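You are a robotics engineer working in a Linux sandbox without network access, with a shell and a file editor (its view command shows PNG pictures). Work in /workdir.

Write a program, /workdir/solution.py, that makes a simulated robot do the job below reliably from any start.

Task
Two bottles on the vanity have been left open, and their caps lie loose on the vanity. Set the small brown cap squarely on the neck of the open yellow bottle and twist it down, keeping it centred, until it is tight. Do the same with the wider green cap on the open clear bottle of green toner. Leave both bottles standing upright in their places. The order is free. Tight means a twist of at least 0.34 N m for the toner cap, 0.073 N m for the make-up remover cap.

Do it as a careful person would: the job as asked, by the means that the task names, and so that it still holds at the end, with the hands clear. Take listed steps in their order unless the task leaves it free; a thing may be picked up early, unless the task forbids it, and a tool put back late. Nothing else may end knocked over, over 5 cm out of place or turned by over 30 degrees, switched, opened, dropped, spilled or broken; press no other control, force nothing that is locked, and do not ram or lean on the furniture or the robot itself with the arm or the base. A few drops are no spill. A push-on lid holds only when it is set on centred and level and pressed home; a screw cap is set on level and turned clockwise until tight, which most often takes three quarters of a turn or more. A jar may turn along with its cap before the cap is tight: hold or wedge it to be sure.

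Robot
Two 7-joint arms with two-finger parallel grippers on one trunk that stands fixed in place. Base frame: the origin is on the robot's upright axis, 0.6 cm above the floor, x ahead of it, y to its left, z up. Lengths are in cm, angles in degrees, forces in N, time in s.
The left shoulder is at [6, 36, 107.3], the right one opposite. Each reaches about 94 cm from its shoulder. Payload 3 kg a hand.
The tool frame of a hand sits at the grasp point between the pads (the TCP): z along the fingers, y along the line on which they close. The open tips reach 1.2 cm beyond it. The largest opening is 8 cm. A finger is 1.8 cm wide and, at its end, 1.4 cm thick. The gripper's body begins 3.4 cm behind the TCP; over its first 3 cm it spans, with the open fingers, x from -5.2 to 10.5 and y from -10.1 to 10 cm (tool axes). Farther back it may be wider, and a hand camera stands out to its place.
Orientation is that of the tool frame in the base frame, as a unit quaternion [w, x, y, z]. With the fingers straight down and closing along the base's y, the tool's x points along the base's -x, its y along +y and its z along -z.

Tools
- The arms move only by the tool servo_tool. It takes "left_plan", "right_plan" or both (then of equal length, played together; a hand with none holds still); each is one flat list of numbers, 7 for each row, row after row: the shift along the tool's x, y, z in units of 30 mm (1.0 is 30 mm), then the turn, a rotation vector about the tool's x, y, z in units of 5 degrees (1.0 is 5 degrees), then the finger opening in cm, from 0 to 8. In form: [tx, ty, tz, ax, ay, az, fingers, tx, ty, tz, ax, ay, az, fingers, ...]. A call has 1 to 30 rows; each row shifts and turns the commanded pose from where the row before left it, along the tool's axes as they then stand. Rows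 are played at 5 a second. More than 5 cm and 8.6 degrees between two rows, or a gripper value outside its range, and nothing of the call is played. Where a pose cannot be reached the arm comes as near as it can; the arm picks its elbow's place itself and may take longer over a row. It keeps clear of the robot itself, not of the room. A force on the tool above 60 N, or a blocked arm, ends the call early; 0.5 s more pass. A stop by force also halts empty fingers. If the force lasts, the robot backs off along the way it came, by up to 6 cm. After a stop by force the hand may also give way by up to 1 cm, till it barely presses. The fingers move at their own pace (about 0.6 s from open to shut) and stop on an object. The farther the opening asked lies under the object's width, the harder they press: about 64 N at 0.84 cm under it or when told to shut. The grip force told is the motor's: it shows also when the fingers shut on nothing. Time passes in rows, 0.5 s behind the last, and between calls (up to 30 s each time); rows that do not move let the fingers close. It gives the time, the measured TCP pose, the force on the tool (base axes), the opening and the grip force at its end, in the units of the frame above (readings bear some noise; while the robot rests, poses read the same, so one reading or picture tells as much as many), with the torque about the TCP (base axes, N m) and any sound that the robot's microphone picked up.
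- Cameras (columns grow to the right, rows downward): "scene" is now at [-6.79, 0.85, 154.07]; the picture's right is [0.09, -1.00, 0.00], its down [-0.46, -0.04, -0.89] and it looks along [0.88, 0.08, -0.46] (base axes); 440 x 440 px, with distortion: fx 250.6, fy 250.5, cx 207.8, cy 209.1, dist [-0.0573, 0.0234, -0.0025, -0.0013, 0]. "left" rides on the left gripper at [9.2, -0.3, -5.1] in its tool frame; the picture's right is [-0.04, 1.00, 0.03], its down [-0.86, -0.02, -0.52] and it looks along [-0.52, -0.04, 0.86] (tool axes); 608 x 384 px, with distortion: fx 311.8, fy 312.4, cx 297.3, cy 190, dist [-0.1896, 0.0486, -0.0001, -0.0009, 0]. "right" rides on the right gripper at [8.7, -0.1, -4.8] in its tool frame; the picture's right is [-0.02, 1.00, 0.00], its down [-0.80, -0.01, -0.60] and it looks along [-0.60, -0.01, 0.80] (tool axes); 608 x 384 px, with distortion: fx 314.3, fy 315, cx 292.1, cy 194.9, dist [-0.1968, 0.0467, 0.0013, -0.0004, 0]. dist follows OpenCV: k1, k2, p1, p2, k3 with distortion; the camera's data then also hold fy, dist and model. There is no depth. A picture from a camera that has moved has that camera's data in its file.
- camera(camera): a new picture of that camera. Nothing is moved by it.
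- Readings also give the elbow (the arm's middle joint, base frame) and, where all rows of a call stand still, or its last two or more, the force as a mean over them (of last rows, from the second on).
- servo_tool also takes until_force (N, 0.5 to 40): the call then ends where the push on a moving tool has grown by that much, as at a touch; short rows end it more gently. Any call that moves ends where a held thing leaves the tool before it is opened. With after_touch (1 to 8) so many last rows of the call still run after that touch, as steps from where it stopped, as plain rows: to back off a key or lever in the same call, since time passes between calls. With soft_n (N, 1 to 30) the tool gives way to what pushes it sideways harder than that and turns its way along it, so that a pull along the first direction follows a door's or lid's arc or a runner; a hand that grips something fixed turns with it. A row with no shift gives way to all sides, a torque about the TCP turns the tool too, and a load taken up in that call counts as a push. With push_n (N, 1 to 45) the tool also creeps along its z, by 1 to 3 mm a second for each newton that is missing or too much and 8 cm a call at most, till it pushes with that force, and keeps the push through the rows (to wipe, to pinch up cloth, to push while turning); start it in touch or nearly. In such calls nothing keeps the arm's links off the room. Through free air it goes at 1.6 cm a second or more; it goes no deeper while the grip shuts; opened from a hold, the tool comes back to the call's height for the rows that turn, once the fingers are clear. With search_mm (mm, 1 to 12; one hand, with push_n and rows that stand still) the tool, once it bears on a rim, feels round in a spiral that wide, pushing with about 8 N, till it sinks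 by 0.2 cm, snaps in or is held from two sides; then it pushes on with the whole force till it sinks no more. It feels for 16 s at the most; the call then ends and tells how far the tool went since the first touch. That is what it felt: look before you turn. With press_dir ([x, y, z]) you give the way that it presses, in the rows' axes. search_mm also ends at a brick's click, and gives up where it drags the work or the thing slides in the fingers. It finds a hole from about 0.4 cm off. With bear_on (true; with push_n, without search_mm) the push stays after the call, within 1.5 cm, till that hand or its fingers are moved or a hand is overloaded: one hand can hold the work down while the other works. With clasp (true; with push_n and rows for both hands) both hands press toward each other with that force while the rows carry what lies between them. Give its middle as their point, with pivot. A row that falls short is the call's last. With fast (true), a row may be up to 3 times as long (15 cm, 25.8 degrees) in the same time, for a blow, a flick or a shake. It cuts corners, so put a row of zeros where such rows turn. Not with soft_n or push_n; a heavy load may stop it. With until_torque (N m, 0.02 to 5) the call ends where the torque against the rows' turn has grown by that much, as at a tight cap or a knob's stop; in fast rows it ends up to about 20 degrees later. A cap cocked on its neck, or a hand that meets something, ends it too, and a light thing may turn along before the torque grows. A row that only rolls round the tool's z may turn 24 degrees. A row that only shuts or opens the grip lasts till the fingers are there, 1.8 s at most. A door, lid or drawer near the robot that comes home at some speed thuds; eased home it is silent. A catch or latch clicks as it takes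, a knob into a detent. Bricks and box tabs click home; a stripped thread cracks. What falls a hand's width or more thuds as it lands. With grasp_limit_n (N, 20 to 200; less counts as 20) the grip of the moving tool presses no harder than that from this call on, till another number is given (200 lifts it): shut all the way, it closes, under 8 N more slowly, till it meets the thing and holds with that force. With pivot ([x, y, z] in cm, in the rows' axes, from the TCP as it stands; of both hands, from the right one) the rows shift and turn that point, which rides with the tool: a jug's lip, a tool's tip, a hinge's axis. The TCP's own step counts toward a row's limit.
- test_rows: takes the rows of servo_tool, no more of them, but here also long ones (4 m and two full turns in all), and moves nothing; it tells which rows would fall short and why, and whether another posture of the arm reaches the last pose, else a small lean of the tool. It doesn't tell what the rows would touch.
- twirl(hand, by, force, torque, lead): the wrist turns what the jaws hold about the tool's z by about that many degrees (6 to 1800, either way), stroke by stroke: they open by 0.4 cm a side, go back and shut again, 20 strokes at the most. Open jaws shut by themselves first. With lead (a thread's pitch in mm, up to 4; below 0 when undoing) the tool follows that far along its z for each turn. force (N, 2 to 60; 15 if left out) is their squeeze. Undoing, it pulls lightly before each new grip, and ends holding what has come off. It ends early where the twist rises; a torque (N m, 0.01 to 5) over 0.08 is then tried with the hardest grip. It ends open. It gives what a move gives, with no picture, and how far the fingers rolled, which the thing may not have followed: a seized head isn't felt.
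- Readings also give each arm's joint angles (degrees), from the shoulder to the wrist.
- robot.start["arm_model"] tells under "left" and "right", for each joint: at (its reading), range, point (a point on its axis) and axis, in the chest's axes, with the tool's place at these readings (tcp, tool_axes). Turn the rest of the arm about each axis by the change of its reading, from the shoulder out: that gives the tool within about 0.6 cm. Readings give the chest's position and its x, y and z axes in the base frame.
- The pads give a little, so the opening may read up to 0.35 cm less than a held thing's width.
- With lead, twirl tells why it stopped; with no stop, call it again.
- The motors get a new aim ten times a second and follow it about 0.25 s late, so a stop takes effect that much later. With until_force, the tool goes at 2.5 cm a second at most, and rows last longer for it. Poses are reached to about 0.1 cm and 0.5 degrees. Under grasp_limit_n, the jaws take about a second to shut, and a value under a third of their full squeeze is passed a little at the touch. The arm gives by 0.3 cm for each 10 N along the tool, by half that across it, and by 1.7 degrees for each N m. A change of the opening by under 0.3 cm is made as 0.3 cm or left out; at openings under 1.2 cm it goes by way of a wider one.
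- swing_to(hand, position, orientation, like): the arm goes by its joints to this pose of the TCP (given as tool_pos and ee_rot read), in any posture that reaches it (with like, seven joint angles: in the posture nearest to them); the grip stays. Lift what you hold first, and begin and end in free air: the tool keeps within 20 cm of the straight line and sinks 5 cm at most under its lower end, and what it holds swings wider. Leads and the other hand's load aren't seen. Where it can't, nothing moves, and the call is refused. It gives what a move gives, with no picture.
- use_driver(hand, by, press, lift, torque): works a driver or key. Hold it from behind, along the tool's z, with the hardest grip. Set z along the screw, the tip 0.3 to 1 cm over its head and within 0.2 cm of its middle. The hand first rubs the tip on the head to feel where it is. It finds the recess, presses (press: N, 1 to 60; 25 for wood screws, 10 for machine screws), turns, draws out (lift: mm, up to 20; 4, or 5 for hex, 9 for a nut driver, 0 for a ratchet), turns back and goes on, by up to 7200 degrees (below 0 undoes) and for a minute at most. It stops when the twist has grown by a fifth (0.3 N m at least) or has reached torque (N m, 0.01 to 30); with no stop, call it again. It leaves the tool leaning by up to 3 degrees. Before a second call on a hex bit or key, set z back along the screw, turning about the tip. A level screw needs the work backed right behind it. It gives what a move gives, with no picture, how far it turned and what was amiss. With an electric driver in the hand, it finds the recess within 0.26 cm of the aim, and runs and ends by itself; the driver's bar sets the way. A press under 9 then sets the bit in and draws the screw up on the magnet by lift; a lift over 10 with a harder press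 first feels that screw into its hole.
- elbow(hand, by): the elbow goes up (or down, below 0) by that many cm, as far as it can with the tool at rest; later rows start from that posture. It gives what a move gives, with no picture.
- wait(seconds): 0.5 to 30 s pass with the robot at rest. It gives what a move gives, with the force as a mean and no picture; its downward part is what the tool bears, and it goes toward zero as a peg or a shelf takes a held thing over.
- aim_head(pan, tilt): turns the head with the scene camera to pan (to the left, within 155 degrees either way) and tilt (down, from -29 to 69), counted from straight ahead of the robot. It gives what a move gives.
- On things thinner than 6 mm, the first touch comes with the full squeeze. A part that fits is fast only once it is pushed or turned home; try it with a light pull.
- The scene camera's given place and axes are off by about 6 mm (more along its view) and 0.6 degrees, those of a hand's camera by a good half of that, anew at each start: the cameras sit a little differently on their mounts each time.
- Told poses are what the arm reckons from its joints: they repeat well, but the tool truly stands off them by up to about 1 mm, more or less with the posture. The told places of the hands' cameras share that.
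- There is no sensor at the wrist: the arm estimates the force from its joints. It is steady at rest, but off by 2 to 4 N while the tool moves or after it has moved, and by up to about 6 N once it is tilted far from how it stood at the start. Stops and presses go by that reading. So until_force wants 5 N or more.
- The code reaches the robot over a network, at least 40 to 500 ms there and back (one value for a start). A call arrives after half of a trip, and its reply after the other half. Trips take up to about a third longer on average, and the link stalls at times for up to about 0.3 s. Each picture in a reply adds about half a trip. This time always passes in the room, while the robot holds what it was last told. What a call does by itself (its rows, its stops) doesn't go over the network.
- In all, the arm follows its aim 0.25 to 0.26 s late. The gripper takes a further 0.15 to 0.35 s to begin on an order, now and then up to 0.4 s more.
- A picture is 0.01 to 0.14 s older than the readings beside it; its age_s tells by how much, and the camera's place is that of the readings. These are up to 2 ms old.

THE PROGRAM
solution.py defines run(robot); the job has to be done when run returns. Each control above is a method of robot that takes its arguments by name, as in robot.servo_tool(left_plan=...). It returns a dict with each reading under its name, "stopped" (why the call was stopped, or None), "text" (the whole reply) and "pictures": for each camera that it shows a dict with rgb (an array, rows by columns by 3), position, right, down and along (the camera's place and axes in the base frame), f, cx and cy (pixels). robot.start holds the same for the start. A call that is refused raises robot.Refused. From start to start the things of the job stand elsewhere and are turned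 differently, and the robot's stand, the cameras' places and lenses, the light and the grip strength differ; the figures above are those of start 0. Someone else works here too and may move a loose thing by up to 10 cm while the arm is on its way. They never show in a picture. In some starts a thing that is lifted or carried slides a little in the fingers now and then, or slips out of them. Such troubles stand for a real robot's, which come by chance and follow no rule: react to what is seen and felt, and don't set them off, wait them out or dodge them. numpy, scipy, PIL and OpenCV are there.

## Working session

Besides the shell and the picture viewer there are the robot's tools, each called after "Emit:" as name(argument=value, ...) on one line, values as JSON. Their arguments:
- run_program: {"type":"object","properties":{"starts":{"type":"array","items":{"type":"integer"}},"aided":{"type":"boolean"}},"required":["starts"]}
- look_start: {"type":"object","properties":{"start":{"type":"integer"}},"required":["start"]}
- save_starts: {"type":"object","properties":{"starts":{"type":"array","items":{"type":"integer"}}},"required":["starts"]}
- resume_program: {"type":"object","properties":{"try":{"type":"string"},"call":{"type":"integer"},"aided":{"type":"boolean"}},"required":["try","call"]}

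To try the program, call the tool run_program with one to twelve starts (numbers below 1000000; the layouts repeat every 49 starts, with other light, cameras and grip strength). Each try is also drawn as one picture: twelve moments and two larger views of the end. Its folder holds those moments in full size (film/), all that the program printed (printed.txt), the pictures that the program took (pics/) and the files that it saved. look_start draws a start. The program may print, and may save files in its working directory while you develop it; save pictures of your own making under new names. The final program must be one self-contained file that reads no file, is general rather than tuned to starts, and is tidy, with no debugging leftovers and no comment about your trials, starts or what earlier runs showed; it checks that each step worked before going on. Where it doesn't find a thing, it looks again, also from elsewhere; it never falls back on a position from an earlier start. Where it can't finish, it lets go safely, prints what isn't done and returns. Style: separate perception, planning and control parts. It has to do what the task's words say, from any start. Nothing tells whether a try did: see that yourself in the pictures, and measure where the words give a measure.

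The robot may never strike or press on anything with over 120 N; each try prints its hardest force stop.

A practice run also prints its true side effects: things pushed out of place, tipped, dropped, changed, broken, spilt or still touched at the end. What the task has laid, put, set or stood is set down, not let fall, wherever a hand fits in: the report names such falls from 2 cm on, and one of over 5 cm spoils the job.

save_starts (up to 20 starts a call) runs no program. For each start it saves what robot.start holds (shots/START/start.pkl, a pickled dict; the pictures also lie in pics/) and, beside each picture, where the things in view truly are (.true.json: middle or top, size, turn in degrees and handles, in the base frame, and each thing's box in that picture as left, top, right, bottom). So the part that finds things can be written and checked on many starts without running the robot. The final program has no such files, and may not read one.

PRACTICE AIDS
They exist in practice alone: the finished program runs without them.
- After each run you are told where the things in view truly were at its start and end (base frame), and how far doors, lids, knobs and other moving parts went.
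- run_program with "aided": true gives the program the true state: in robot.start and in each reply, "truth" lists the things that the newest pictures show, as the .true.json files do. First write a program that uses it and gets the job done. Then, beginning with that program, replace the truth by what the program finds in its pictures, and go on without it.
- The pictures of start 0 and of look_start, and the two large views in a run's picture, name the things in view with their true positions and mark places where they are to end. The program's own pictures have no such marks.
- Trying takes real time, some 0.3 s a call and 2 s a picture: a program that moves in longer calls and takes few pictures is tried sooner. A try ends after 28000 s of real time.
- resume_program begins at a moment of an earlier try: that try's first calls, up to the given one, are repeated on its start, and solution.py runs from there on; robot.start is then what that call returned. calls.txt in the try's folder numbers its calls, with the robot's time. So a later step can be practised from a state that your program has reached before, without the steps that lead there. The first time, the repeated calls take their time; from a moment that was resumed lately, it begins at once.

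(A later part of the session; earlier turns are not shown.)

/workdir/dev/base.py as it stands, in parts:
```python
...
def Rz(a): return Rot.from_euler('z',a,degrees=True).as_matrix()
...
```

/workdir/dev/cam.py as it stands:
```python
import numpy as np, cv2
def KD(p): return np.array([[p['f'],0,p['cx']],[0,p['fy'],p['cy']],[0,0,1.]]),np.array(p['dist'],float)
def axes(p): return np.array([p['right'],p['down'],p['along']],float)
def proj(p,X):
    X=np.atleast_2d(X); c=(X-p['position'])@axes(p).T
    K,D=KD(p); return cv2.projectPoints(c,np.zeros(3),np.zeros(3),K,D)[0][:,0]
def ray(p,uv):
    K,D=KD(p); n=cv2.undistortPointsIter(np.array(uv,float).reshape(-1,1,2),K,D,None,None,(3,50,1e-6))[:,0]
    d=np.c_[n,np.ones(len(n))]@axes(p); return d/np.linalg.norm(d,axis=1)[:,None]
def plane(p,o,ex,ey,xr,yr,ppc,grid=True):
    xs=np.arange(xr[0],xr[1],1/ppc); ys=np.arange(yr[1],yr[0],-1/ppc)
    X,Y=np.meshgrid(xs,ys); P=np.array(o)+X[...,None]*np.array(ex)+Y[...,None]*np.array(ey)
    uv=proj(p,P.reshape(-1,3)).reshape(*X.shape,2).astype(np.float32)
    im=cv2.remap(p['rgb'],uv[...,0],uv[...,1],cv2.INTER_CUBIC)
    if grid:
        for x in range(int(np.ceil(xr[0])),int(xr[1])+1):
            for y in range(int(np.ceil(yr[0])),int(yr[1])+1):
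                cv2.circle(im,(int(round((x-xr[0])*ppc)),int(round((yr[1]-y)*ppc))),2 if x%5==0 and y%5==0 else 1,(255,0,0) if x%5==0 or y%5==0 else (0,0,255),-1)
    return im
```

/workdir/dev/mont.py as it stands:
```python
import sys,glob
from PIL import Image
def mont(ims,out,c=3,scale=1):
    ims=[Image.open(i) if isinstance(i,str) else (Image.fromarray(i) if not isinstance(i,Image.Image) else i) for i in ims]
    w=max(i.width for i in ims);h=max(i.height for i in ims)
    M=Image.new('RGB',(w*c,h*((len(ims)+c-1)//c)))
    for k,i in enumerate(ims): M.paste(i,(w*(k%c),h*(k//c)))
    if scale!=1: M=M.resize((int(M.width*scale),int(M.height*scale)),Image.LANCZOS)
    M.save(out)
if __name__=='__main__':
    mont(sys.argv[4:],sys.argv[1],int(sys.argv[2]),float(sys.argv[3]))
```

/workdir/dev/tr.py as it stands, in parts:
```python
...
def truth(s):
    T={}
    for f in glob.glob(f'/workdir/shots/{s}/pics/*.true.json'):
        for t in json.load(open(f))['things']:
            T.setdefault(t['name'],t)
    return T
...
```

```bash
cd /workdir; ls runs/011_start14; cat runs/011_start14/printed.txt | head -30; cut -c1-330 runs/011_start14/trace.txt | grep -v "^None" | head -150
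```

```text
calls.txt
film
film.png
log.pkl
pics
printed.txt
solution.py
trace.txt
left to [ 45.  35. 122.] err [ 0.04 -0.01 -0.05] 0.11 q [2.2, -30.4, -0.4, 126.8, -0.4, 83.6, 1.8] F [0.3, 0.1, -2.6] gap 7.99 t 2.5 []
right to [ 55.   0. 122.] err [0.05 0.03 0.01] 0.16 q [33.4, 9.1, 3.3, 85.0, -0.6, 85.9, 36.8] F [-0.4, 0.3, 2.1] gap 7.99 t 8.1 []
  PIC s0 [('mtle', [84.3, 17.6, 93.0], 74.0, 0), ('ttle', [72.1, 18.2, 93.8], 10.0, 0), ('tcap', [58.9, 6.0, 86.7], -89.0, 0), ('mcap', [65.3, -2.1, 86.6], -85.0, 0)]
right to [ 66. -12. 120.] err [ 0.01  0.03 -0.05] 0.53 q [19.3, 16.8, 3.0, 77.3, -0.6, 86.2, -48.3] F [-0.5, 1.2, 1.2] gap 7.99 t 11.2 []
  PIC s1 [('mtle', [84.3, 17.6, 93.0], 74.0, 0), ('ttle', [72.1, 18.2, 93.8], 10.0, 0), ('mcap', [65.3, -2.1, 86.6], -85.0, 0)]
  PIC scene [('mtle', [84.3, 17.6, 93.0], 74.0, 0), ('ttle', [72.1, 18.2, 93.8], 10.0, 0), ('mcap', [65.3, -2.1, 86.6], -85.0, 0)]
right to [ 74.15   3.   113.4 ] err [-2.03 -3.77  1.64] 12.34 q [25.8, 51.3, 7.4, 28.4, -5.9, 100.3, -78.4] F [-1.7, 1.3, 0.6] gap 7.99 t 14.1 []
  PIC s2 [('mtle', [84.3, 17.6, 93.0], 74.0, 0), ('ttle', [72.1, 18.2, 93.8], 10.0, 0)]
right to [ 53.3   -4.22 112.4 ] err [-0.05 -0.    0.  ] 0.36 q [26.5, -9.4, 6.8, 129.6, 7.0, 35.2, -11.3] F [-0.6, -0.4, 2.0] gap 7.99 t 17.6 []
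  PIC s3 [('mtle', [84.3, 17.6, 93.0], 74.0, 0), ('ttle', [72.1, 18.2, 93.8], 10.0, 0), ('tcap', [58.9, 6.0, 86.7], -89.0, 0), ('mcap', [65.3, -2.1, 86.6], -85.0, 0)]
right to [ 58.87  14.03 113.4 ] err [-0.   -0.01  0.  ] 0.37 q [37.1, 36.3, 10.7, 57.2, -6.6, 87.1, 66.1] F [-1.4, 0.6, 1.4] gap 7.99 t 20.8 []
  PIC s4 [('mtle', [84.3, 17.6, 93.0], 74.0, 0), ('ttle', [72.1, 18.2, 93.8], 10.0, 0), ('tcap', [58.9, 6.0, 86.7], -89.0, 0), ('mcap', [65.3, -2.1, 86.6], -85.0, 0)]
left to [69.14 24.54 97.4 ] err [-0.01  0.02 -0.01] 0.08 q [-10.1, 23.6, 6.4, 118.4, 98.8, 67.5, -142.4] F [0.8, -1.0, -0.4] gap 7.99 t 24.4 []
right to [ 65.1    6.08 111.4 ] err [0.01 0.   0.01] 0.26 q [16.2, 24.7, 22.3, 84.3, -3.8, 59.0, -22.8] F [-1.2, 1.3, 2.4] gap 7.99 t 27.6 []
  PIC pre [('mtle', [84.3, 17.6, 93.0], 74.0, 0), ('ttle', [72.1, 18.2, 93.8], 10.0, 0), ('tcap', [58.9, 6.0, 86.7], -89.0, 0), ('mcap', [65.3, -2.1, 86.6], -85.0, 0)]
  PIC preL [('mtle', [84.3, 17.6, 93.0], 74.0, 0), ('ttle', [72.1, 18.2, 93.8], 10.0, 0), ('tcap', [58.9, 6.0, 86.7], -89.0, 0), ('mcap', [65.3, -2.1, 86.6], -85.0, 0)]
left to [72.1 18.2 96.9] err [0.03 0.07 0.03] 0.08 q [-5.4, 28.2, 9.3, 111.9, 102.9, 61.3, -141.7] F [-0.4, -0.6, -1.3] gap 7.0 t 30.4 []
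  PIC around [('mtle', [84.3, 17.6, 93.0], 74.0, 0), ('ttle', [72.1, 18.2, 93.8], 10.0, 0), ('tcap', [58.9, 6.0, 86.7], -89.0, 0)]
grip left [72.12 18.3  96.9 ] hd -64.9 F [-0.2, -0.6, -1.2] T [-0.12, -0.29, 0.32] gap 4.16 43.9 t 32.5 {}
  PIC held [('mtle', [84.3, 17.6, 93.0], 74.0, 0), ('ttle', [72.2, 18.2, 93.9], 10.0, 1), ('tcap', [58.9, 6.0, 86.7], -89.0, 0)]
right to [ 58.9   6.  108.4] err [ 0.    0.01 -0.07] 0.49 q [26.3, 22.9, 14.8, 86.3, -5.7, 71.3, 31.9] F [-1.3, 2.1, 0.6] gap 6.01 t 35.1 []
  PIC high [('mtle', [84.3, 17.6, 93.0], 74.0, 0), ('ttle', [72.2, 18.2, 93.9], 10.0, 1), ('tcap', [58.9, 6.0, 86.7], -89.0, 0)]
right to [ 58.9   6.  106.4] err [-0.04  0.01  0.06] 0.17 q [20.2, 24.5, 22.4, 87.7, -9.9, 69.9, -25.9] F [-0.6, 0.4, 1.8] gap 6.01 t 37.9 []
right to [58.9  6.  92.7] err [ 0.04  0.02 -0.04] 0.2 q [21.2, 32.6, 20.2, 96.1, -13.5, 53.8, -23.4] F [-1.5, -0.2, 2.2] gap 6.01 t 39.6 []
  PIC hover [('mtle', [84.3, 17.6, 93.0], 74.0, 0), ('ttle', [72.2, 18.2, 93.9], 10.0, 1), ('tcap', [58.9, 6.0, 86.7], -89.0, 0), ('mcap', [65.3, -2.1, 86.6], -85.0, 0)]
right to [58.9   6.   87.75] err [0.01 0.   0.03] 0.36 q [21.8, 36.7, 19.1, 97.3, -14.9, 48.4, -22.7] F [-1.0, 1.0, 2.1] gap 6.01 t 41.4 []
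grip right [58.9   6.   87.78] hd 69.9 F [-1.2, 0.9, 2.0] T [-0.14, -0.17, 0.19] gap 3.89 21.9 t 43.5 {}
  PIC gripped [('mtle', [84.3, 17.6, 93.0], 74.0, 0), ('ttle', [72.2, 18.2, 93.9], 10.0, 1), ('tcap', [58.9, 6.0, 86.7], -89.0, 0), ('mcap', [65.3, -2.1, 86.6], -85.0, 0)]
right to [58.9  6.  89.7] err [-0.04 -0.01  0.07] 0.53 q [21.6, 35.0, 19.6, 96.9, -14.6, 50.9, -23.2] F [-0.9, 0.3, 0.8] gap 3.89 t 44.9 []
right to [ 58.9   6.  110.4] err [-0.07 -0.05 -0.03] 0.12 q [20.5, 23.4, 22.5, 83.6, -9.2, 74.9, -26.4] F [-0.6, 0.8, -0.2] gap 3.89 t 47.8 []
  PIC lifted [('mtle', [84.3, 17.6, 93.0], 74.0, 0), ('ttle', [72.2, 18.2, 93.9], 10.0, 1), ('tcap', [58.8, 5.9, 109.3], -88.0, 0)]
left to [72.12 18.3  98.1 ] err [ 0.02  0.   -0.07] 0.18 q [-5.4, 26.9, 9.4, 112.2, 102.6, 61.1, -140.6] F [0.8, -1.0, -2.7] gap 4.16 t 49.5 []
left to [58.51 11.88 98.1 ] err [-0.02  0.02 -0.03] 0.43 q [-2.3, 10.5, 14.6, 136.9, 116.6, 60.4, -151.7] F [1.1, -0.7, -1.0] gap 4.16 t 53.5 []
  PIC carried [('mtle', [84.3, 17.6, 93.0], 74.0, 0), ('ttle', [58.6, 11.9, 94.0], 10.0, 1), ('tcap', [58.8, 5.9, 109.3], -88.0, 0), ('mcap', [65.3, -2.1, 86.6], -85.0, 0)]
STOP stopped in row 6 (left hand): the force on the tool changed by as much as was asked; the commanded pose now lies on the row's line, as far along as the tool got
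left to [58.51 11.88 95.6 ] err [ 0.05 -0.03  2.11] 0.43 q [-2.3, 11.2, 14.5, 136.7, 116.7, 60.6, -152.2] F [0.0, -0.3, 0.5] gap 4.16 t 55.6 []
  PIC down [('mtle', [84.3, 17.6, 93.0], 74.0, 0), ('ttle', [58.6, 11.8, 93.6], 10.0, 0), ('tcap', [58.8, 5.9, 109.3], -88.0, 0), ('mcap', [65.3, -2.1, 86.6], -85.0, 0)]
right to [ 58.51  11.88 109.4 ] err [-0.04 -0.    0.02] 0.24 q [26.0, 31.9, 23.2, 72.3, -12.4, 78.2, -26.2] F [0.1, 1.5, 0.5] gap 3.89 t 57.2 []
  PIC neck [('mtle', [84.3, 17.6, 93.0], 74.0, 0), ('ttle', [58.6, 11.8, 93.6], 10.0, 1), ('tcap', [58.4, 11.9, 108.3], -84.0, 0), ('mcap', [65.3, -2.1, 86.6], -85.0, 0)]
right to [ 58.51  11.88 108.2 ] err [ 0.02  0.02 -0.07] 0.26 q [18.6, 34.3, 34.0, 73.8, -19.0, 77.4, -98.0] F [-1.2, 1.2, 1.8] gap 3.89 t 60.3 []
  PIC neck [('mtle', [84.3, 17.6, 93.0], 74.0, 0), ('ttle', [58.6, 11.8, 93.6], 10.0, 0), ('tcap', [58.6, 11.9, 107.1], -8.0, 0), ('mcap', [65.3, -2.1, 86.6], -85.0, 0)]
right to [ 58.53  11.8  105.2 ] err [0.02 0.03 0.13] 0.52 q [18.2, 34.6, 33.1, 77.3, -18.4, 73.3, -93.3] F [-0.1, 1.6, 1.5] gap 3.89 t 61.5 []
  PIC over [('mtle', [84.3, 17.6, 93.0], 74.0, 0), ('ttle', [58.6, 11.8, 93.6], 10.0, 0), ('tcap', [58.6, 11.8, 104.2], -13.0, 0), ('mcap', [65.3, -2.1, 86.6], -85.0, 0)]
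STOP stopped in row 23 (right hand): the force on the tool changed by as much as was asked; the commanded pose now lies on the row's line, as far along as the tool got
 right [ 58.52  11.84 102.24] hd 145.2 F [-0.6, 1.2, 2.7] T [-0.22, -0.17, 0.1] gap 3.89 21.3 t 67.2 {}
 right [ 58.38  12.04 102.24] hd 144.9 F [4.7, -7.6, 9.9] T [-0.35, -0.11, 0.18] gap 3.89 21.4 t 84.5 {'the right tool went since the first touch': [-0.17, 0.2, 0.01]}
  PIC seated [('mtle', [84.3, 17.6, 93.0], 74.0, 0), ('ttle', [58.4, 11.9, 93.6], 10.0, 1), ('tcap', [58.4, 12.0, 101.2], -13.0, 1), ('mcap', [65.3, -2.1, 86.6], -85.0, 0)]
twirl right [ 57.99  12.48 101.74] hd 85.4 F [-1.6, 1.2, 1.9] T [-0.1, -0.12, 0.13] gap 5.87 0.0 t 90.9 {'fingers rolled': 60.0, 'strokes': 1}
twirl right [ 58.38  12.5  101.69] hd 84.8 F [-2.0, -0.9, 2.9] T [0.06, -0.15, 0.06] gap 6.01 0.1 t 100.8 {'fingers rolled': 60.0, 'strokes': 1}
twirl right [ 58.42  12.33 101.73] hd 85.2 F [-0.7, 0.7, 2.5] T [-0.08, -0.07, 0.15] gap 6.01 0.1 t 110.8 {'fingers rolled': 60.0, 'strokes': 1}
twirl right [ 58.51  12.1  101.67] hd 84.7 F [-1.0, 0.9, 0.1] T [-0.16, -0.03, 0.0] gap 6.04 0.0 t 120.6 {'fingers rolled': 60.0, 'strokes': 1}
twirl right [ 58.42  11.95 101.66] hd 137.5 F [-0.2, 0.7, 0.8] T [-0.07, -0.07, 0.18] gap 6.04 0.0 t 138.4 {'fingers rolled': 32.0, 'strokes': 2}
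the twist at the wrist rose to the torque asked for
  PIC tight [('mtle', [84.3, 17.6, 93.0], 74.0, 0), ('ttle', [58.5, 11.8, 93.6], 10.0, 0), ('tcap', [58.5, 11.8, 100.8], 78.0, 0), ('mcap', [65.3, -2.1, 86.6], -85.0, 0)]
right to [ 58.42  11.95 111.4 ] err [-0.07 -0.05 -0.02] 0.12 q [20.8, 33.4, 31.8, 69.4, -17.1, 81.8, -94.2] F [-1.7, 0.3, 1.7] gap 6.04 t 141.1 []
  PIC capped [('mtle', [84.3, 17.6, 93.0], 74.0, 0), ('ttle', [58.5, 11.8, 93.6], 10.0, 0), ('tcap', [58.5, 11.8, 100.8], 78.0, 0), ('mcap', [65.3, -2.1, 86.6], -85.0, 0)]
right to [ 48.  -15.  123.4] err [-0.12  0.07 -0.01] 0.4 q [1.9, -18.0, 20.8, 112.7, 6.5, 83.9, -68.7] F [-0.2, 1.1, 1.2] gap 7.99 t 144.3 []
left to [58.54 11.83 98.89] err [-0.01  0.01  0.03] 0.22 q [-2.1, 9.3, 14.6, 136.9, 116.2, 59.9, -150.6] F [0.9, -0.9, -3.8] gap 4.16 t 145.8 []
left to [ 61.13 -18.01  98.89] err [-0.01  0.18 -0.12] 0.3 q [22.8, 34.6, 22.0, 98.2, 138.4, 31.7, -160.4] F [1.6, 0.0, -2.5] gap 4.16 t 152.4 []
  PIC carried [('mtle', [84.3, 17.6, 93.0], 74.0, 0), ('ttle', [61.1, -17.8, 94.7], 10.0, 0), ('tcap', [61.1, -17.9, 101.9], 78.0, 0), ('mcap', [65.3, -2.1, 86.6], -85.0, 0)]
STOP stopped in row 11 (left hand): the force on the tool changed by as much as was asked; the commanded pose now lies on the row's line, as far along as the tool got
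left to [ 61.13 -18.01  96.39] err [0.   0.05 1.32] 0.28 q [21.9, 36.0, 23.1, 97.8, 138.8, 32.0, -162.0] F [1.7, -1.2, 0.1] gap 4.16 t 155.6 []
  PIC down [('mtle', [84.3, 17.6, 93.0], 74.0, 0), ('ttle', [61.1, -17.9, 93.6], 10.0, 0), ('tcap', [61.1, -18.0, 100.9], 78.0, 0), ('mcap', [65.3, -2.1, 86.6], -85.0, 0)]
grip left [ 61.13 -17.96  97.71] hd -65.6 F [1.9, -1.4, 0.3] T [-0.1, -0.18, 0.3] gap 6.96 0.1 t 157.1 {}
left to [ 58.17 -11.62  98.21] err [ 0.01  0.01 -0.03] 0.37 q [16.8, 25.7, 23.0, 113.8, 139.4, 39.8, -162.0] F [1.8, -0.9, -0.3] gap 7.95 t 158.8 []
left to [69.1 28.2 98.4] err [ 0.2  -0.09  0.1 ] 0.33 q [-8.9, 20.6, 2.7, 117.6, 90.5, 63.6, -135.7] F [0.4, -1.8, -0.9] gap 7.95 t 162.3 []
left to [81.34 23.94 95.9 ] err [-0.   -0.   -0.04] 0.38 q [-4.6, 40.7, 4.3, 89.8, 88.7, 59.0, -126.6] F [0.3, 0.0, -0.9] gap 7.95 t 164.4 []
right to [ 77.3    5.48 111.4 ] err [-0.88 -0.62  0.15] 0.97 q [23.4, 58.0, 17.4, 26.4, -7.9, 83.8, -29.7] F [-0.8, -1.2, 3.0] gap 7.99 t 168.0 []
  PIC pre [('mtle', [84.3, 17.6, 93.0], 74.0, 0), ('ttle', [61.1, -17.9, 93.6], 10.0, 0)]
  PIC preL [('mtle', [84.3, 17.6, 93.0], 74.0, 0), ('ttle', [61.1, -17.9, 93.6], 10.0, 0)]
left to [84.3 17.6 95.4] err [-0.06  1.02  0.03] 1.53 q [-0.4, 45.8, 6.1, 82.1, 90.1, 52.6, -123.9] F [-8.0, 12.8, 2.0] gap 6.93 t 170.9 []
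  PIC around [('mtle', [84.3, 17.6, 93.0], 74.0, 0), ('ttle', [61.1, -17.9, 93.6], 10.0, 0)]
grip left [84.27 17.46 95.47] hd -65.4 F [0.3, -1.6, 2.5] T [-0.36, -0.17, 0.18] gap 4.22 43.5 t 173.0 {}
  PIC held [('mtle', [84.4, 17.2, 93.1], 74.0, 1), ('ttle', [61.1, -17.9, 93.6], 10.0, 0)]
right to [ 65.3  -2.1 108.4] err [-0.03  0.   -0.01] 0.31 q [29.2, 24.1, 0.7, 83.4, -0.2, 72.7, 75.2] F [-1.9, 0.3, -0.6] gap 4.49 t 177.2 []
  PIC high [('mtle', [84.4, 17.2, 93.1], 74.0, 0), ('ttle', [61.1, -17.9, 93.6], 10.0, 0)]
right to [ 65.3  -2.1 106.4] err [-0.07  0.01 -0.02] 0.48 q [22.7, 24.8, 8.8, 85.6, -3.7, 70.1, 16.5] F [-1.1, 0.7, 2.4] gap 4.49 t 180.0 []
right to [65.3 -2.1 92.6] err [ 0.06 -0.03  0.02] 0.32 q [23.1, 32.5, 7.8, 94.4, -5.3, 53.5, 18.2] F [-0.9, 1.0, 1.7] gap 4.49 t 181.8 []
  PIC hover [('mtle', [84.4, 17.3, 93.1], 74.0, 0), ('ttle', [61.1, -17.9, 93.6], 10.0, 0), ('mcap', [65.3, -2.1, 86.6], -85.0, 0)]
right to [65.3  -2.1  87.35] err [ 0.03  0.01 -0.03] 0.24 q [23.4, 37.1, 7.4, 95.2, -6.0, 48.2, 18.1] F [-1.9, 1.8, 0.9] gap 4.49 t 183.8 []
grip right [65.29 -2.12 87.36] hd 15.2 F [-1.7, 2.0, 1.0] T [-0.26, -0.18, 0.15] gap 2.44 22.0 t 185.7 {}
  PIC gripped [('mtle', [84.4, 17.3, 93.1], 74.0, 0), ('ttle', [61.1, -17.9, 93.6], 10.0, 0), ('mcap', [65.3, -2.1, 86.7], -85.0, 0)]
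right to [65.3 -2.1 89.6] err [ 0.03  0.06 -0.01] 0.21 q [23.3, 35.0, 7.6, 95.0, -5.7, 50.3, 18.0] F [-0.1, 1.4, 1.1] gap 2.41 t 187.3 []
right to [ 65.3  -2.1 110.4] err [ 0.02 -0.1   0.04] 0.32 q [22.8, 23.8, 8.7, 81.2, -3.7, 75.2, 17.0] F [-1.9, 0.8, 2.5] gap 2.41 t 190.2 []
  PIC lifted [('mtle', [84.4, 17.3, 93.1], 74.0, 0), ('ttle', [61.1, -17.9, 93.6], 10.0, 0), ('mcap', [65.3, -2.2, 109.7], -85.0, 0)]
left to [84.28 17.58 96.69] err [ 0.    0.01 -0.13] 0.42 q [0.3, 45.4, 6.1, 81.3, 88.4, 53.0, -122.1] F [1.0, 0.4, -4.1] gap 4.22 t 192.0 []
left to [72.1  18.2  96.69] err [0.03 0.09 0.  ] 0.43 q [-3.5, 26.5, 9.1, 111.4, 96.7, 53.9, -136.0] F [2.5, 0.3, -2.2] gap 4.22 t 195.3 []
left to [58.51 11.88 96.69] err [ 0.01 -0.07  0.03] 0.3 q [0.0, 10.2, 14.6, 135.4, 112.6, 51.7, -147.7] F [0.9, 0.0, -2.6] gap 4.22 t 199.2 []
  PIC carried [('mtle', [58.7, 11.6, 94.3], 74.0, 1), ('ttle', [61.1, -17.9, 93.6], 10.0, 0), ('mcap', [65.3, -2.2, 109.7], -85.0, 0), ('tcap', [61.1, -17.9, 100.8], 78.0, 0)]
STOP stopped in row 13 (left hand): the force on the tool changed by as much as was asked; the commanded pose now lies on the row's line, as far along as the tool got
left to [58.51 11.88 94.19] err [-0.    0.07  1.04] 0.3 q [-0.1, 12.2, 14.3, 135.1, 113.4, 52.2, -149.8] F [1.2, -1.0, -0.2] gap 4.22 t 202.8 []
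  PIC down [('mtle', [58.6, 11.7, 92.8], 74.0, 1), ('ttle', [61.1, -17.9, 93.6], 10.0, 0), ('mcap', [65.3, -2.2, 109.7], -85.0, 0), ('tcap', [61.1, -17.9, 100.8], 78.0, 0)]
right to [ 58.51  11.88 109.4 ] err [-0.   -0.02 -0.04] 0.21 q [28.2, 31.4, 19.9, 72.6, -10.4, 77.8, -27.2] F [-1.7, -0.7, 1.9] gap 2.41 t 205.6 []
  PIC neck [('mtle', [58.6, 11.7, 92.8], 74.0, 1), ('ttle', [61.1, -17.9, 93.6], 10.0, 0), ('mcap', [58.5, 11.9, 108.4], -27.0, 0), ('tcap', [61.1, -17.9, 100.8], 78.0, 0)]
right to [ 58.51  11.88 106.6 ] err [-0.    0.02  0.07] 0.23 q [20.3, 33.7, 30.7, 75.7, -17.2, 75.1, -98.8] F [-0.5, 0.4, 2.1] gap 2.41 t 208.8 []
  PIC neck [('mtle', [58.6, 11.7, 92.8], 74.0, 1), ('ttle', [61.1, -17.9, 93.6], 10.0, 0), ('mcap', [58.5, 11.9, 105.7], 48.0, 0), ('tcap', [61.1, -17.9, 100.8], 78.0, 0)]
right to [ 58.61  11.7  103.6 ] err [-0.05 -0.07 -0.  ] 0.38 q [20.3, 34.4, 29.7, 79.1, -17.1, 71.2, -94.1] F [-2.6, 0.3, 2.2] gap 2.41 t 210.2 []
  PIC over [('mtle', [58.6, 11.7, 92.8], 74.0, 1), ('ttle', [61.1, -17.9, 93.6], 10.0, 0), ('mcap', [58.6, 11.6, 102.6], 44.0, 0), ('tcap', [61.1, -17.9, 100.8], 78.0, 0)]
STOP stopped in row 18 (right hand): the force on the tool changed by as much as was asked; the commanded pose now lies on the row's line, as far along as the tool got
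 right [ 58.62  11.67 101.5 ] hd 145.3 F [-0.7, 1.0, 1.5] T [-0.08, -0.21, 0.17] gap 2.41 25.6 t 214.7 {}
 right [ 58.93  11.99 101.51] hd 145.3 F [-10.9, -3.2, 9.6] T [-0.3, 0.08, 0.13] gap 2.41 26.4 t 232.1 {'the right tool went since the first touch': [0.32, 0.31, 0.02]}
  PIC seated [('mtle', [58.8, 12.0, 92.8], 74.0, 1), ('ttle', [61.1, -17.9, 93.6], 10.0, 0), ('mcap', [58.9, 12.0, 100.6], 44.0, 1), ('tcap', [61.1, -17.9, 100.8], 78.0, 0)]
twirl right [ 59.2   11.93 101.13] hd 85.1 F [-0.7, 1.3, 1.8] T [-0.22, -0.16, 0.14] gap 3.8 0.1 t 238.5 {'fingers rolled': 60.0, 'strokes': 1}
twirl right [ 58.63  11.29 101.13] hd 85.1 F [0.7, 1.2, 1.8] T [-0.12, 0.06, 0.13] gap 3.89 0.1 t 248.4 {'fingers rolled': 60.0, 'strokes': 1}
twirl right [ 58.69  11.48 101.04] hd 85.1 F [-0.4, 0.6, 2.3] T [-0.09, -0.01, 0.05] gap 3.89 0.1 t 257.9 {'fingers rolled': 60.0, 'strokes': 1}
twirl right [ 58.67  11.5  101.05] hd 85.1 F [-1.3, 0.1, 2.5] T [-0.01, -0.09, 0.09] gap 3.83 0.0 t 267.3 {'fingers rolled': 60.0, 'strokes': 1}
twirl right [ 58.7   11.51 100.98] hd 132.5 F [-0.3, 1.0, 0.5] T [-0.07, -0.07, 0.03] gap 3.83 0.0 t 284.0 {'fingers rolled': 32.0, 'strokes': 2}
the twist at the wrist rose to the torque asked for
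  PIC tight [('mtle', [58.6, 11.7, 92.8], 74.0, 0), ('ttle', [61.1, -17.9, 93.6], 10.0, 0), ('mcap', [58.6, 11.7, 100.3], 136.0, 0), ('tcap', [61.1, -17.9, 100.8], 78.0, 0)]
right to [ 58.7   11.51 111.4 ] err [-0.08  0.02  0.01] 0.3 q [21.4, 32.7, 30.1, 69.9, -15.9, 81.2, -94.8] F [-1.6, 1.4, 0.2] gap 6.04 t 286.9 []
  PIC capped [('mtle', [58.6, 11.7, 92.8], 74.0, 0), ('ttle', [61.1, -17.9, 93.6], 10.0, 0), ('mcap', [58.6, 11.7, 100.3], 136.0, 0), ('tcap', [61.1, -17.9, 100.8], 78.0, 0)]
right to [ 48.  -15.  123.4] err [-0.01  0.04  0.  ] 0.34 q [3.5, -17.5, 19.5, 112.3, 5.9, 84.2, -68.1] F [-2.0, 2.1, 1.0] gap 7.99 t 290.1 []
left to [58.43 11.96 96.43] err [ 0.   -0.01 -0.06] 0.42 q [0.0, 10.5, 14.3, 135.6, 112.9, 52.0, -148.6] F [1.0, -0.1, -4.3] gap 4.22 t 291.6 []
left to [72.1  18.2  96.43] err [-0.05  0.07 -0.03] 0.37 q [-3.2, 26.7, 8.8, 111.7, 97.6, 54.0, -136.5] F [0.4, -1.2, -3.1] gap 4.22 t 295.5 []
left to [84.3  17.6  96.43] err [-0.02  0.06  0.06] 0.52 q [-0.2, 45.5, 6.7, 81.3, 88.1, 52.7, -122.6] F [0.8, -1.3, -2.9] gap 4.22 t 298.8 []
  PIC carried [('mtle', [84.4, 17.4, 94.0], 74.0, 1), ('ttle', [61.1, -17.9, 93.6], 10.0, 0), ('mcap', [84.5, 17.3, 101.5], 136.0, 1)]
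STOP stopped in row 10 (left hand): the force on the tool changed by as much as was asked; the commanded pose now lies on the row's line, as far along as the tool got
left to [84.3  17.6  93.93] err [0.   0.03 1.57] 0.36 q [-0.3, 46.5, 7.0, 80.9, 88.4, 52.6, -123.4] F [1.7, -0.7, 0.7] gap 4.22 t 301.9 []
  PIC down [('mtle', [84.5, 17.4, 93.1], 74.0, 1), ('ttle', [61.1, -17.9, 93.6], 10.0, 0), ('mcap', [84.5, 17.3, 100.5], 136.0, 1)]
grip left [84.2  17.58 95.48] hd -65.8 F [-1.7, -0.7, -0.3] T [-0.09, -0.17, 0.16] gap 7.0 0.2 t 303.5 {}
left to [81.24 23.92 95.98] err [0.1  0.03 0.03] 0.28 q [-5.9, 40.6, 6.1, 89.9, 87.7, 58.3, -126.6] F [0.7, -2.2, -0.9] gap 7.99 t 305.2 []
left to [69.1 28.2 98.4] err [ 0.05 -0.03 -0.07] 0.26 q [-11.7, 20.6, 5.7, 118.0, 90.1, 63.0, -135.7] F [2.1, -1.6, -0.9] gap 7.99 t 306.9 []
left to [ 58.17 -11.66  97.2 ] err [ 0.08  0.08 -0.15] 0.61 q [16.3, 27.1, 23.5, 113.3, 139.2, 39.2, -163.3] F [2.1, -0.3, -1.1] gap 7.99 t 311.8 []
left to [ 61.13 -18.01  96.7 ] err [ 0.02 -0.   -0.01] 0.44 q [22.3, 37.0, 22.4, 97.8, 140.0, 33.4, -163.2] F [2.3, 0.2, -0.8] gap 7.0 t 314.2 []
grip left [ 61.18 -18.    96.71] hd -64.5 F [2.1, -0.5, -0.6] T [-0.12, -0.14, 0.22] gap 4.16 43.9 t 316.0 {}
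left to [ 61.18 -18.    97.91] err [-0.07  0.01  0.05] 0.32 q [22.2, 35.8, 22.7, 97.9, 138.4, 32.5, -161.3] F [1.5, -1.3, -1.0] gap 4.16 t 317.5 []
left to [58.51 11.88 97.91] err [-0.01  0.01  0.23] 0.45 q [-1.2, 10.2, 13.6, 136.9, 116.6, 59.7, -151.5] F [0.8, -0.9, 0.7] gap 4.12 t 324.2 []
left to [72.1  18.2  97.91] err [-0.19 -0.28  0.56] 1.55 q [-4.4, 26.7, 8.4, 112.2, 102.4, 62.1, -138.8] F [-5.6, -2.7, 15.7] gap 4.16 t 327.9 []
  PIC carried [('mtle', [84.4, 17.4, 93.0], 74.0, 0), ('ttle', [71.6, 17.4, 94.0], 9.0, 8), ('tcap', [72.2, 18.3, 101.1], 78.0, 8), ('mcap', [84.4, 17.4, 100.5], 136.0, 0)]
STOP stopped in row 4 (left hand): the force on the tool changed by as much as was asked; the commanded pose now lies on the row's line, as far along as the tool got
left to [72.1  18.2  95.41] err [-0.03 -0.21  3.04] 1.83 q [-4.5, 26.8, 8.4, 111.9, 102.2, 62.3, -138.4] F [-0.7, -0.8, 1.8] gap 4.16 t 329.7 []
  PIC down [('mtle', [84.4, 17.4, 93.0], 74.0, 0), ('ttle', [71.8, 17.5, 94.0], 9.0, 9), ('tcap', [72.4, 18.4, 101.1], 78.0, 9), ('mcap', [84.4, 17.4, 100.5], 136.0, 0)]
grip left [72.07 17.97 98.34] hd -56.3 F [0.6, -0.2, -0.4] T [-0.08, -0.18, 0.39] gap 6.96 0.0 t 331.2 {}
left to [69.11 24.31 98.84] err [-0.07  0.05  0.11] 0.22 q [-9.1, 21.7, 5.6, 119.0, 99.0, 67.5, -140.9] F [2.2, -1.0, -0.7] gap 7.95 t 332.9 []
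left to [ 55.  32. 116.] err [ 0.   -0.13 -0.1 ] 0.3 q [-15.8, -15.3, -1.1, 140.7, 86.1, 77.3, -124.4] F [1.5, -1.8, 0.3] gap 7.95 t 336.0 []
right to [ 55.   0. 122.] err [-0.01 -0.    0.  ] 0.28 q [8.4, 10.5, 31.5, 84.9, -5.4, 86.3, 40.0] F [-0.3, 0.9, 0.7] gap 7.99 t 339.3 []
  PIC end [('mtle', [84.4, 17.4, 93.0], 74.0, 0), ('ttle', [71.0, 16.5, 93.8], 7.0, 0), ('tcap', [71.0, 16.5, 101.1], 75.0, 0), ('mcap', [84.4, 17.4, 100.5], 136.0, 0)]
```

```bash
cd /workdir; cat > dev/slips.py <<'EOF'
import pickle,sys,glob,numpy as np
sys.path.insert(0,'/workdir/dev')
from base import *
for d in sorted(glob.glob('/workdir/runs/'+sys.argv[1]+'_start*')):
    L=pickle.load(open(d+'/log.pkl','rb'))
    print(d[-8:])
    prev={}
    for l in L:
        s=l['state']; T={t['name']:t for t in l['truth']}
        for h,ns in (('left',('toner bottle','make-up remover bottle')),('right',('toner cap','make-up remover cap'))):
            p=np.array(s[h+'_tool_pos'])
            for n in ns:
                if n not in T: continue
                o=np.array(T[n]['centre'])-p
                held=s[h+'_finger_force']>5 and np.linalg.norm(o[:2])<3
                if held:
                    if prev.get(n,(0,))[0]=='h' and np.linalg.norm(o-prev[n][1])>.3: print('  slide',l['tag'],s['t'],n,prev[n][1].round(1),o.round(1),T[n]['tilt'])
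                    prev[n]=('h',o)
                else:
                    c=np.array(T[n]['centre'])
                    if prev.get(n,(0,))[0]=='f' and np.linalg.norm(c-prev[n][1])>.5 and 'bottle' in n or (prev.get(n,(0,))[0]=='f' and np.linalg.norm(c-prev[n][1])>.5 and c[2]<92): print('  moved',l['tag'],s['t'],n,prev[n][1],c)
                    prev[n]=('f',c)
        for h in('left','right'):
            if np.linalg.norm(s[h+'_wrist_force'])>8: print('  force',l['tag'],h,s[h+'_wrist_force'],s[h+'_tool_pos'])
EOF
python3 dev/slips.py 011; python3 - <<'EOF'
import pickle,sys
sys.path.insert(0,'/workdir/dev')
from mont import mont
L=pickle.load(open('/workdir/runs/011_start14/log.pkl','rb'))
print([(i,l['tag']) for i,l in enumerate(L)])
for t in L[0]['truth']: print(t['name'],t.get('centre'),t.get('size'),t.get('yaw'))
EOF
```

```text
_start13
_start14
  slide carried 53.5 toner bottle [ 0.1 -0.1 -3. ] [ 0.1  0.  -4.1] 1
  force seated right [4.7, -7.6, 9.9] [58.38, 12.04, 102.24]
  force around left [-8.0, 12.8, 2.0] [84.24, 18.62, 95.43]
  force seated right [-10.9, -3.2, 9.6] [58.93, 11.99, 101.51]
  force carried left [-5.6, -2.7, 15.7] [71.91, 17.92, 98.47]
_start17
  force seated right [-4.1, -3.0, 10.3] [58.72, 11.67, 101.36]
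_start22
  force seated right [-8.5, -2.8, 6.4] [60.78, -5.81, 102.36]
  force seated right [-3.0, -6.4, 7.4] [60.67, -5.85, 101.33]
_start23
_start26
  force seated right [-0.1, 3.6, 9.9] [62.3, 10.16, 101.18]
_start28
  force seated right [3.0, -5.9, 9.0] [57.9, 12.79, 101.62]
_start30
  force seated left [9.1, -2.8, -0.4] [63.27, 9.89, 97.55]
  force seated right [-10.2, 0.9, 9.5] [63.21, 9.95, 103.12]
[(0, 's0'), (1, 's1'), (2, 'scene'), (3, 's2'), (4, 's3'), (5, 's4'), (6, 'pre'), (7, 'preL'), (8, 'around'), (9, 'held'), (10, 'high'), (11, 'hover'), (12, 'gripped'), (13, 'lifted'), (14, 'carried'), (15, 'down'), (16, 'neck'), (17, 'neck'), (18, 'over'), (19, 'seated'), (20, 'tight'), (21, 'capped'), (22, 'carried'), (23, 'down'), (24, 'pre'), (25, 'preL'), (26, 'around'), (27, 'held'), (28, 'high'), (29, 'hover'), (30, 'gripped'), (31, 'lifted'), (32, 'carried'), (33, 'down'), (34, 'neck'), (35, 'neck'), (36, 'over'), (37, 'seated'), (38, 'tight'), (39, 'capped'), (40, 'carried'), (41, 'down'), (42, 'carried'), (43, 'down'), (44, 'end')]
make-up remover bottle [84.3, 17.6, 93.0] [4.4, 4.4, 15.2] 74.0
toner bottle [72.1, 18.2, 93.8] [4.3, 4.3, 16.8] 10.0
toner cap [58.9, 6.0, 86.7] [4.0, 4.0, 3.0] -89.0
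make-up remover cap [65.3, -2.1, 86.6] [2.5, 2.5, 2.4] -85.0
lipstick cap [94.0, 1.7, 119.2] [2.1, 2.1, 4.9] -115.0
tweezers [69.2, 11.3, 85.9] [9.0, 0.5, 0.9] -151.0
lipstick cap [93.8, 6.0, 119.2] [2.1, 2.1, 4.9] -115.0
tweezers [68.6, 7.9, 85.9] [9.0, 0.5, 0.9] -149.0
tweezers arm [68.8, 7.5, 85.9] None None
emery board [91.3, 16.5, 116.5] [12.4, 1.9, 0.4] 96.0
tweezers arm [69.5, 10.9, 85.9] None None
lipstick cap [94.3, 3.9, 119.2] [2.1, 2.1, 4.9] -115.0
lipstick [93.8, 6.0, 117.5] [2.0, 2.0, 6.8] -115.0
mascara [94.8, -0.3, 120.0] [1.6, 1.6, 11.8] -85.0
eye pencil [71.5, 3.4, 85.9] [11.3, 0.9, 0.9] -3.0
eye cream tube [93.5, 10.0, 118.8] [3.6, 2.6, 9.5] -97.0
```

```bash
cd /workdir; python3 - <<'EOF'
import pickle,sys
sys.path.insert(0,'/workdir/dev')
from mont import mont
L=pickle.load(open('/workdir/runs/011_start14/log.pkl','rb'))
M=pickle.load(open('/workdir/runs/011_start23/log.pkl','rb'))
mont([L[i]['pic']['rgb'] for i in (24,26,25)]+[M[i]['pic']['rgb'] for i in (24,26,25)],'dev/a.png',3,1)
EOF
grep -n "left to \[8" runs/011_start23/trace.txt | cut -c1-200; grep -n "right to \[ [78]" runs/011_start23/trace.txt | cut -c1-200
```

```text
72:left to [86.74  9.94 97.3 ] err [ 0.04  0.13 -0.02] 0.17 q [6.7, 52.0, 6.5, 69.5, 87.2, 48.0, -115.9] F [3.0, -1.8, -1.4] gap 7.96 t 169.0 []
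76:left to [89.7  3.6 96.8] err [-0.07 -0.03  0.17] 0.29 q [13.0, 64.2, 5.6, 49.8, 82.6, 44.2, -105.6] F [2.3, 0.8, 0.3] gap 6.94 t 176.3 []
91:left to [89.66  3.58 98.05] err [ 0.01 -0.03 -0.04] 0.19 q [12.9, 63.3, 5.7, 50.1, 82.2, 44.3, -105.2] F [1.7, 0.3, -3.7] gap 4.22 t 201.0 []
124:left to [89.7   3.6  97.82] err [ 0.02 -0.1  -0.05] 0.25 q [12.5, 64.2, 6.6, 49.1, 81.0, 44.4, -104.9] F [-0.9, 1.7, -3.6] gap 4.18 t 314.6 []
127:left to [89.7   3.6  95.32] err [ 0.04 -0.03  1.55] 0.3 q [12.4, 65.0, 6.7, 48.6, 80.8, 44.2, -105.3] F [0.7, 0.6, 0.1] gap 4.18 t 317.9 []
130:left to [86.74  9.9  97.39] err [ 0.03 -0.   -0.09] 0.37 q [5.0, 52.0, 9.6, 69.9, 85.8, 46.1, -116.4] F [1.0, 0.2, -0.9] gap 7.96 t 321.6 []
7:right to [ 78.32  -8.18 114.8 ] err [-2.88 -0.88  1.18] 11.2 q [17.7, 53.9, 14.1, 22.5, -11.8, 103.9, -85.6] F [0.3, 0.6, 0.7] gap 7.99 t 17.2 []
73:right to [ 82.7   -8.52 112.8 ] err [-1.24 -0.2   0.46] 1.24 q [11.6, 57.5, 21.9, 25.0, -9.4, 87.7, -39.9] F [1.1, -0.7, -0.1] gap 7.99 t 172.7 []
```

View /workdir/dev/a.png

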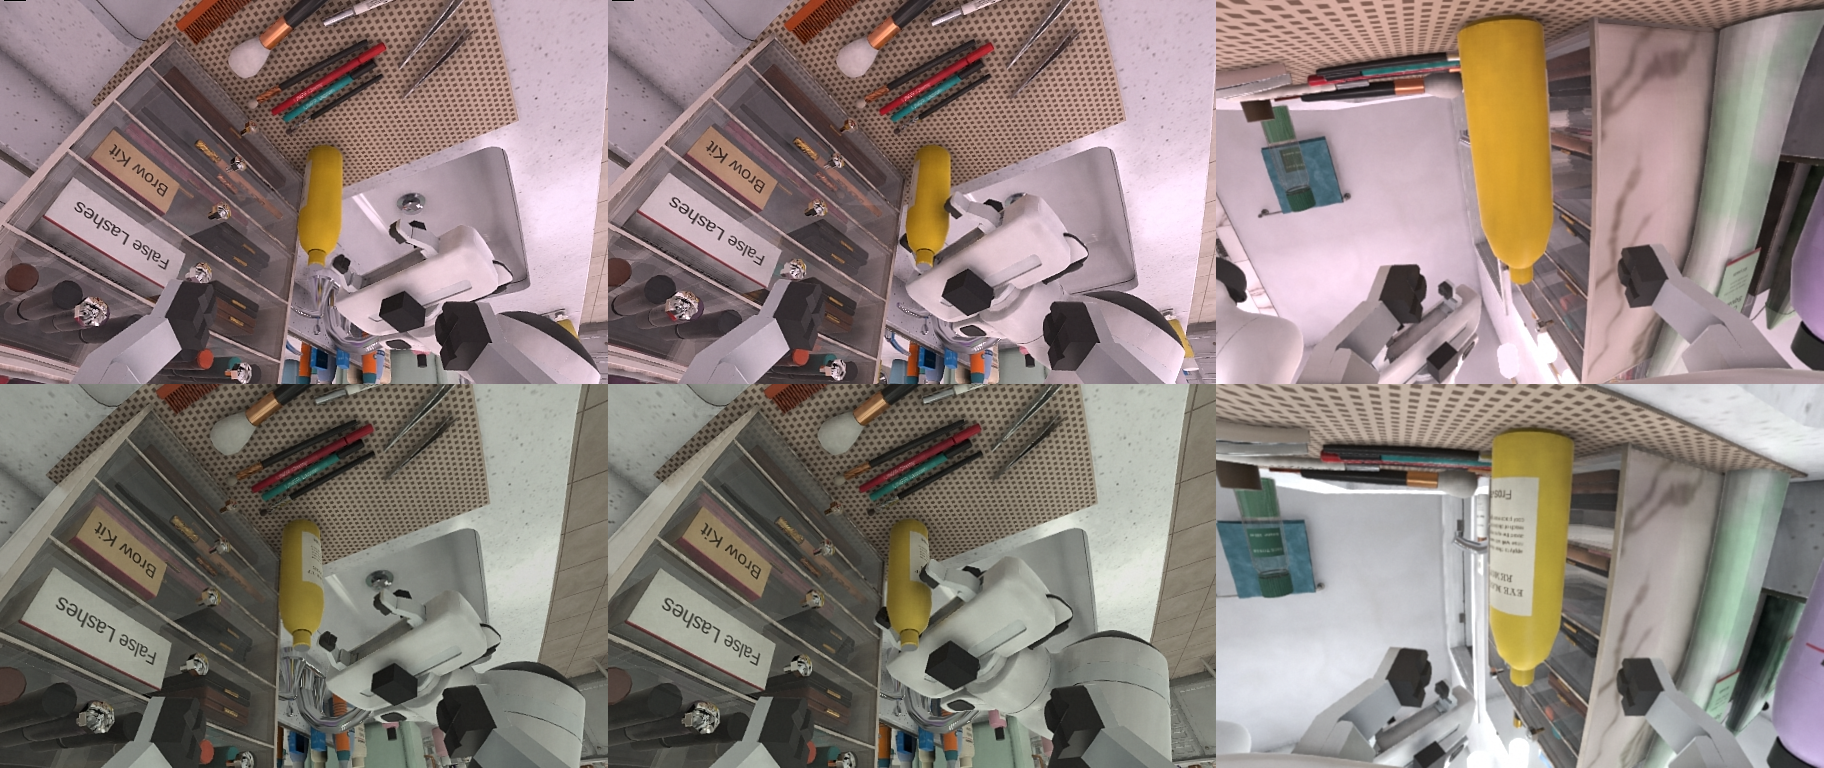

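```bash
cd /workdir/dev; python3 - <<'EOF'
import pickle,sys
from cam import *; from tr import *
from base import *
L=pickle.load(open('/workdir/runs/011_start14/log.pkl','rb'))
M=pickle.load(open('/workdir/runs/011_start23/log.pkl','rb'))
for l,uv,uv2,s in ((L[25],(374,22),(502,28),14),(M[25],(404,59),(507,88),23)):
    T=truth(s); zm=T['toner bottle']['foot_top_z'][0]
    p=l['pic']; out=[]
    for q in (uv,uv2):
        d=ray(p,q)[0]; X=p['position']+d*(zm-p['position'][2])/d[2]; out.append(X)
    e=T['eye cream tube']; Y=np.array(T['make-up remover bottle']['centre'])
    R=Rz(e['yaw']+102)
    print(out, e['centre'],e['yaw'],T['eye pencil']['yaw'], R.T@(out[0]-e['centre']), R.T@(out[0]-Y))
for s in range(36):
    T=truth(s)
    try:
        e=T['eye cream tube']; Y=np.array(T['make-up remover bottle']['centre']);R=Rz(e['yaw']+102)
        t=np.array(T['toner bottle']['centre'])
        print(s,e['yaw']+102,(R.T@(Y-e['centre'])).round(1)[:2],(R.T@(t-Y)).round(1)[:2],Y[:2], T['make-up remover bottle']['size'],T['toner bottle']['size'])
    except KeyError as k: print(s,k)
EOF
```

```text
[array([89.12962603, 19.39794593, 85.4       ]), array([98.73654001, 21.09702291, 85.4       ])] [93.5, 10.0, 118.8] -97.0 -3.0 [ -3.53465842   9.7430871  -33.4       ] [ 4.96794915  1.37017456 -7.6       ]
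[array([94.09174226,  5.30862547, 86.8       ]), array([105.01745399,   5.4718597 ,  86.8       ])] [97.9, -4.1, 120.0] -104.0 -10.0 [ -4.13429415   9.26998771 -33.2       ] [ 4.32943676  1.86085422 -7.6       ]
0 -2.0 [-10.   8.] [-10.8   3.7] [81.6  1.4] [4.4, 4.4, 15.2] [4.3, 4.3, 16.8]
1 'eye cream tube'
2 'eye cream tube'
3 0.0 [-8.1  9.6] [-10.7   1.8] [84.9 11.8] [4.4, 4.4, 15.2] [4.3, 4.3, 16.8]
4 'eye cream tube'
5 'eye cream tube'
6 -7.0 [-15.2  11.5] [-11.1  -1.2] [81.8  4. ] [4.4, 4.4, 15.2] [4.3, 4.3, 16.8]
7 'eye cream tube'
8 2.0 [-9.8 10.3] [-10.5   1.2] [78.6 14.3] [4.4, 4.4, 15.2] [4.3, 4.3, 16.8]
9 1.0 [-9.1  7.9] [-12.1   4.2] [83.9 11. ] [4.4, 4.4, 15.2] [4.3, 4.3, 16.8]
10 0.0 [-13.8  11. ] [-11.4   1.8] [79.6  9.1] [4.4, 4.4, 15.2] [4.3, 4.3, 16.8]
11 'eye cream tube'
12 'eye cream tube'
13 'eye cream tube'
14 5.0 [-8.5  8.4] [-12.1   1.7] [84.3 17.6] [4.4, 4.4, 15.2] [4.3, 4.3, 16.8]
15 'eye cream tube'
16 0.0 [-13.4   8.2] [-8.4  2.7] [76.8 11.9] [4.4, 4.4, 15.2] [4.3, 4.3, 16.8]
17 'eye cream tube'
18 'eye cream tube'
19 'eye cream tube'
20 -5.0 [-11.5   9.7] [-11.9   3. ] [77.9  7. ] [4.4, 4.4, 15.2] [4.3, 4.3, 16.8]
21 'eye cream tube'
22 -5.0 [-11.7   7. ] [-10.6   4.1] [83.3 -6.4] [4.4, 4.4, 15.2] [4.3, 4.3, 16.8]
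23 -2.0 [-8.5  7.4] [-14.    3.9] [89.7  3.6] [4.4, 4.4, 15.2] [4.3, 4.3, 16.8]
24 -6.0 [-11.4   7.4] [-14.1   2.6] [82.4  0.9] [4.4, 4.4, 15.2] [4.3, 4.3, 16.8]
25 'eye cream tube'
26 'eye cream tube'
27 'eye cream tube'
28 'eye cream tube'
29 0.0 [-14.6   8.8] [-10.8   1.7] [75.6  5. ] [4.4, 4.4, 15.2] [4.3, 4.3, 16.8]
30 'eye cream tube'
31 -1.0 [-8.8  9. ] [-16.4   1.4] [81.1  7.1] [4.4, 4.4, 15.2] [4.3, 4.3, 16.8]
32 -3.0 [-13.3  10.9] [-14.    0.5] [78.7  3.4] [4.4, 4.4, 15.2] [4.3, 4.3, 16.8]
33 'eye cream tube'
34 3.0 [-13.1   7.7] [-13.5   4.6] [82.2 11.8] [4.4, 4.4, 15.2] [4.3, 4.3, 16.8]
35 -5.0 [-13.2  11.6] [-9.6 -1. ] [79.6 -0.9] [4.4, 4.4, 15.2] [4.3, 4.3, 16.8]
```

```bash
cd /workdir/dev; cat > data.py <<'EOF'
import pickle,glob,numpy as np
NAMES={'toner':'toner bottle','yellow':'make-up remover bottle','gcap':'toner cap','bcap':'make-up remover cap'}
def logs(*runs):
    for r in runs:
        for d in sorted(glob.glob(f'/workdir/runs/{r}_start*'),key=lambda d:int(d.split('start')[-1])):
            yield int(d.split('start')[-1]),pickle.load(open(d+'/log.pkl','rb'))
def tru(l): return {t['name']:t for t in l['truth']}
EOF
python3 - <<'EOF'
from data import *; from cam import *; from mont import mont
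ims=[]
for s,L in logs('010','011'):
    T={}
    for l in L[:6]: T.update(tru(l))
    l=[l for l in L if l['tag']=='s3'][0]
    for k,n in NAMES.items():
        if n not in T: ims.append(np.zeros((120,120,3),np.uint8)); continue
        c=np.array(T[n]['centre']); uv=proj(l['pic'],c)[0]; d=np.linalg.norm(c-l['pic']['position'])
        w=int(l['pic']['f']/d*(22 if k in('toner','yellow') else 9))
        ims.append(cv2.resize(cv2.getRectSubPix(l['pic']['rgb'],(w,w),tuple(map(float,uv))),(120,120),interpolation=cv2.INTER_CUBIC))
mont(ims,'a.png',16,1)
EOF
```

```text
Traceback (most recent call last):
  File "<stdin>", line 6, in <module>
IndexError: list index out of range
```

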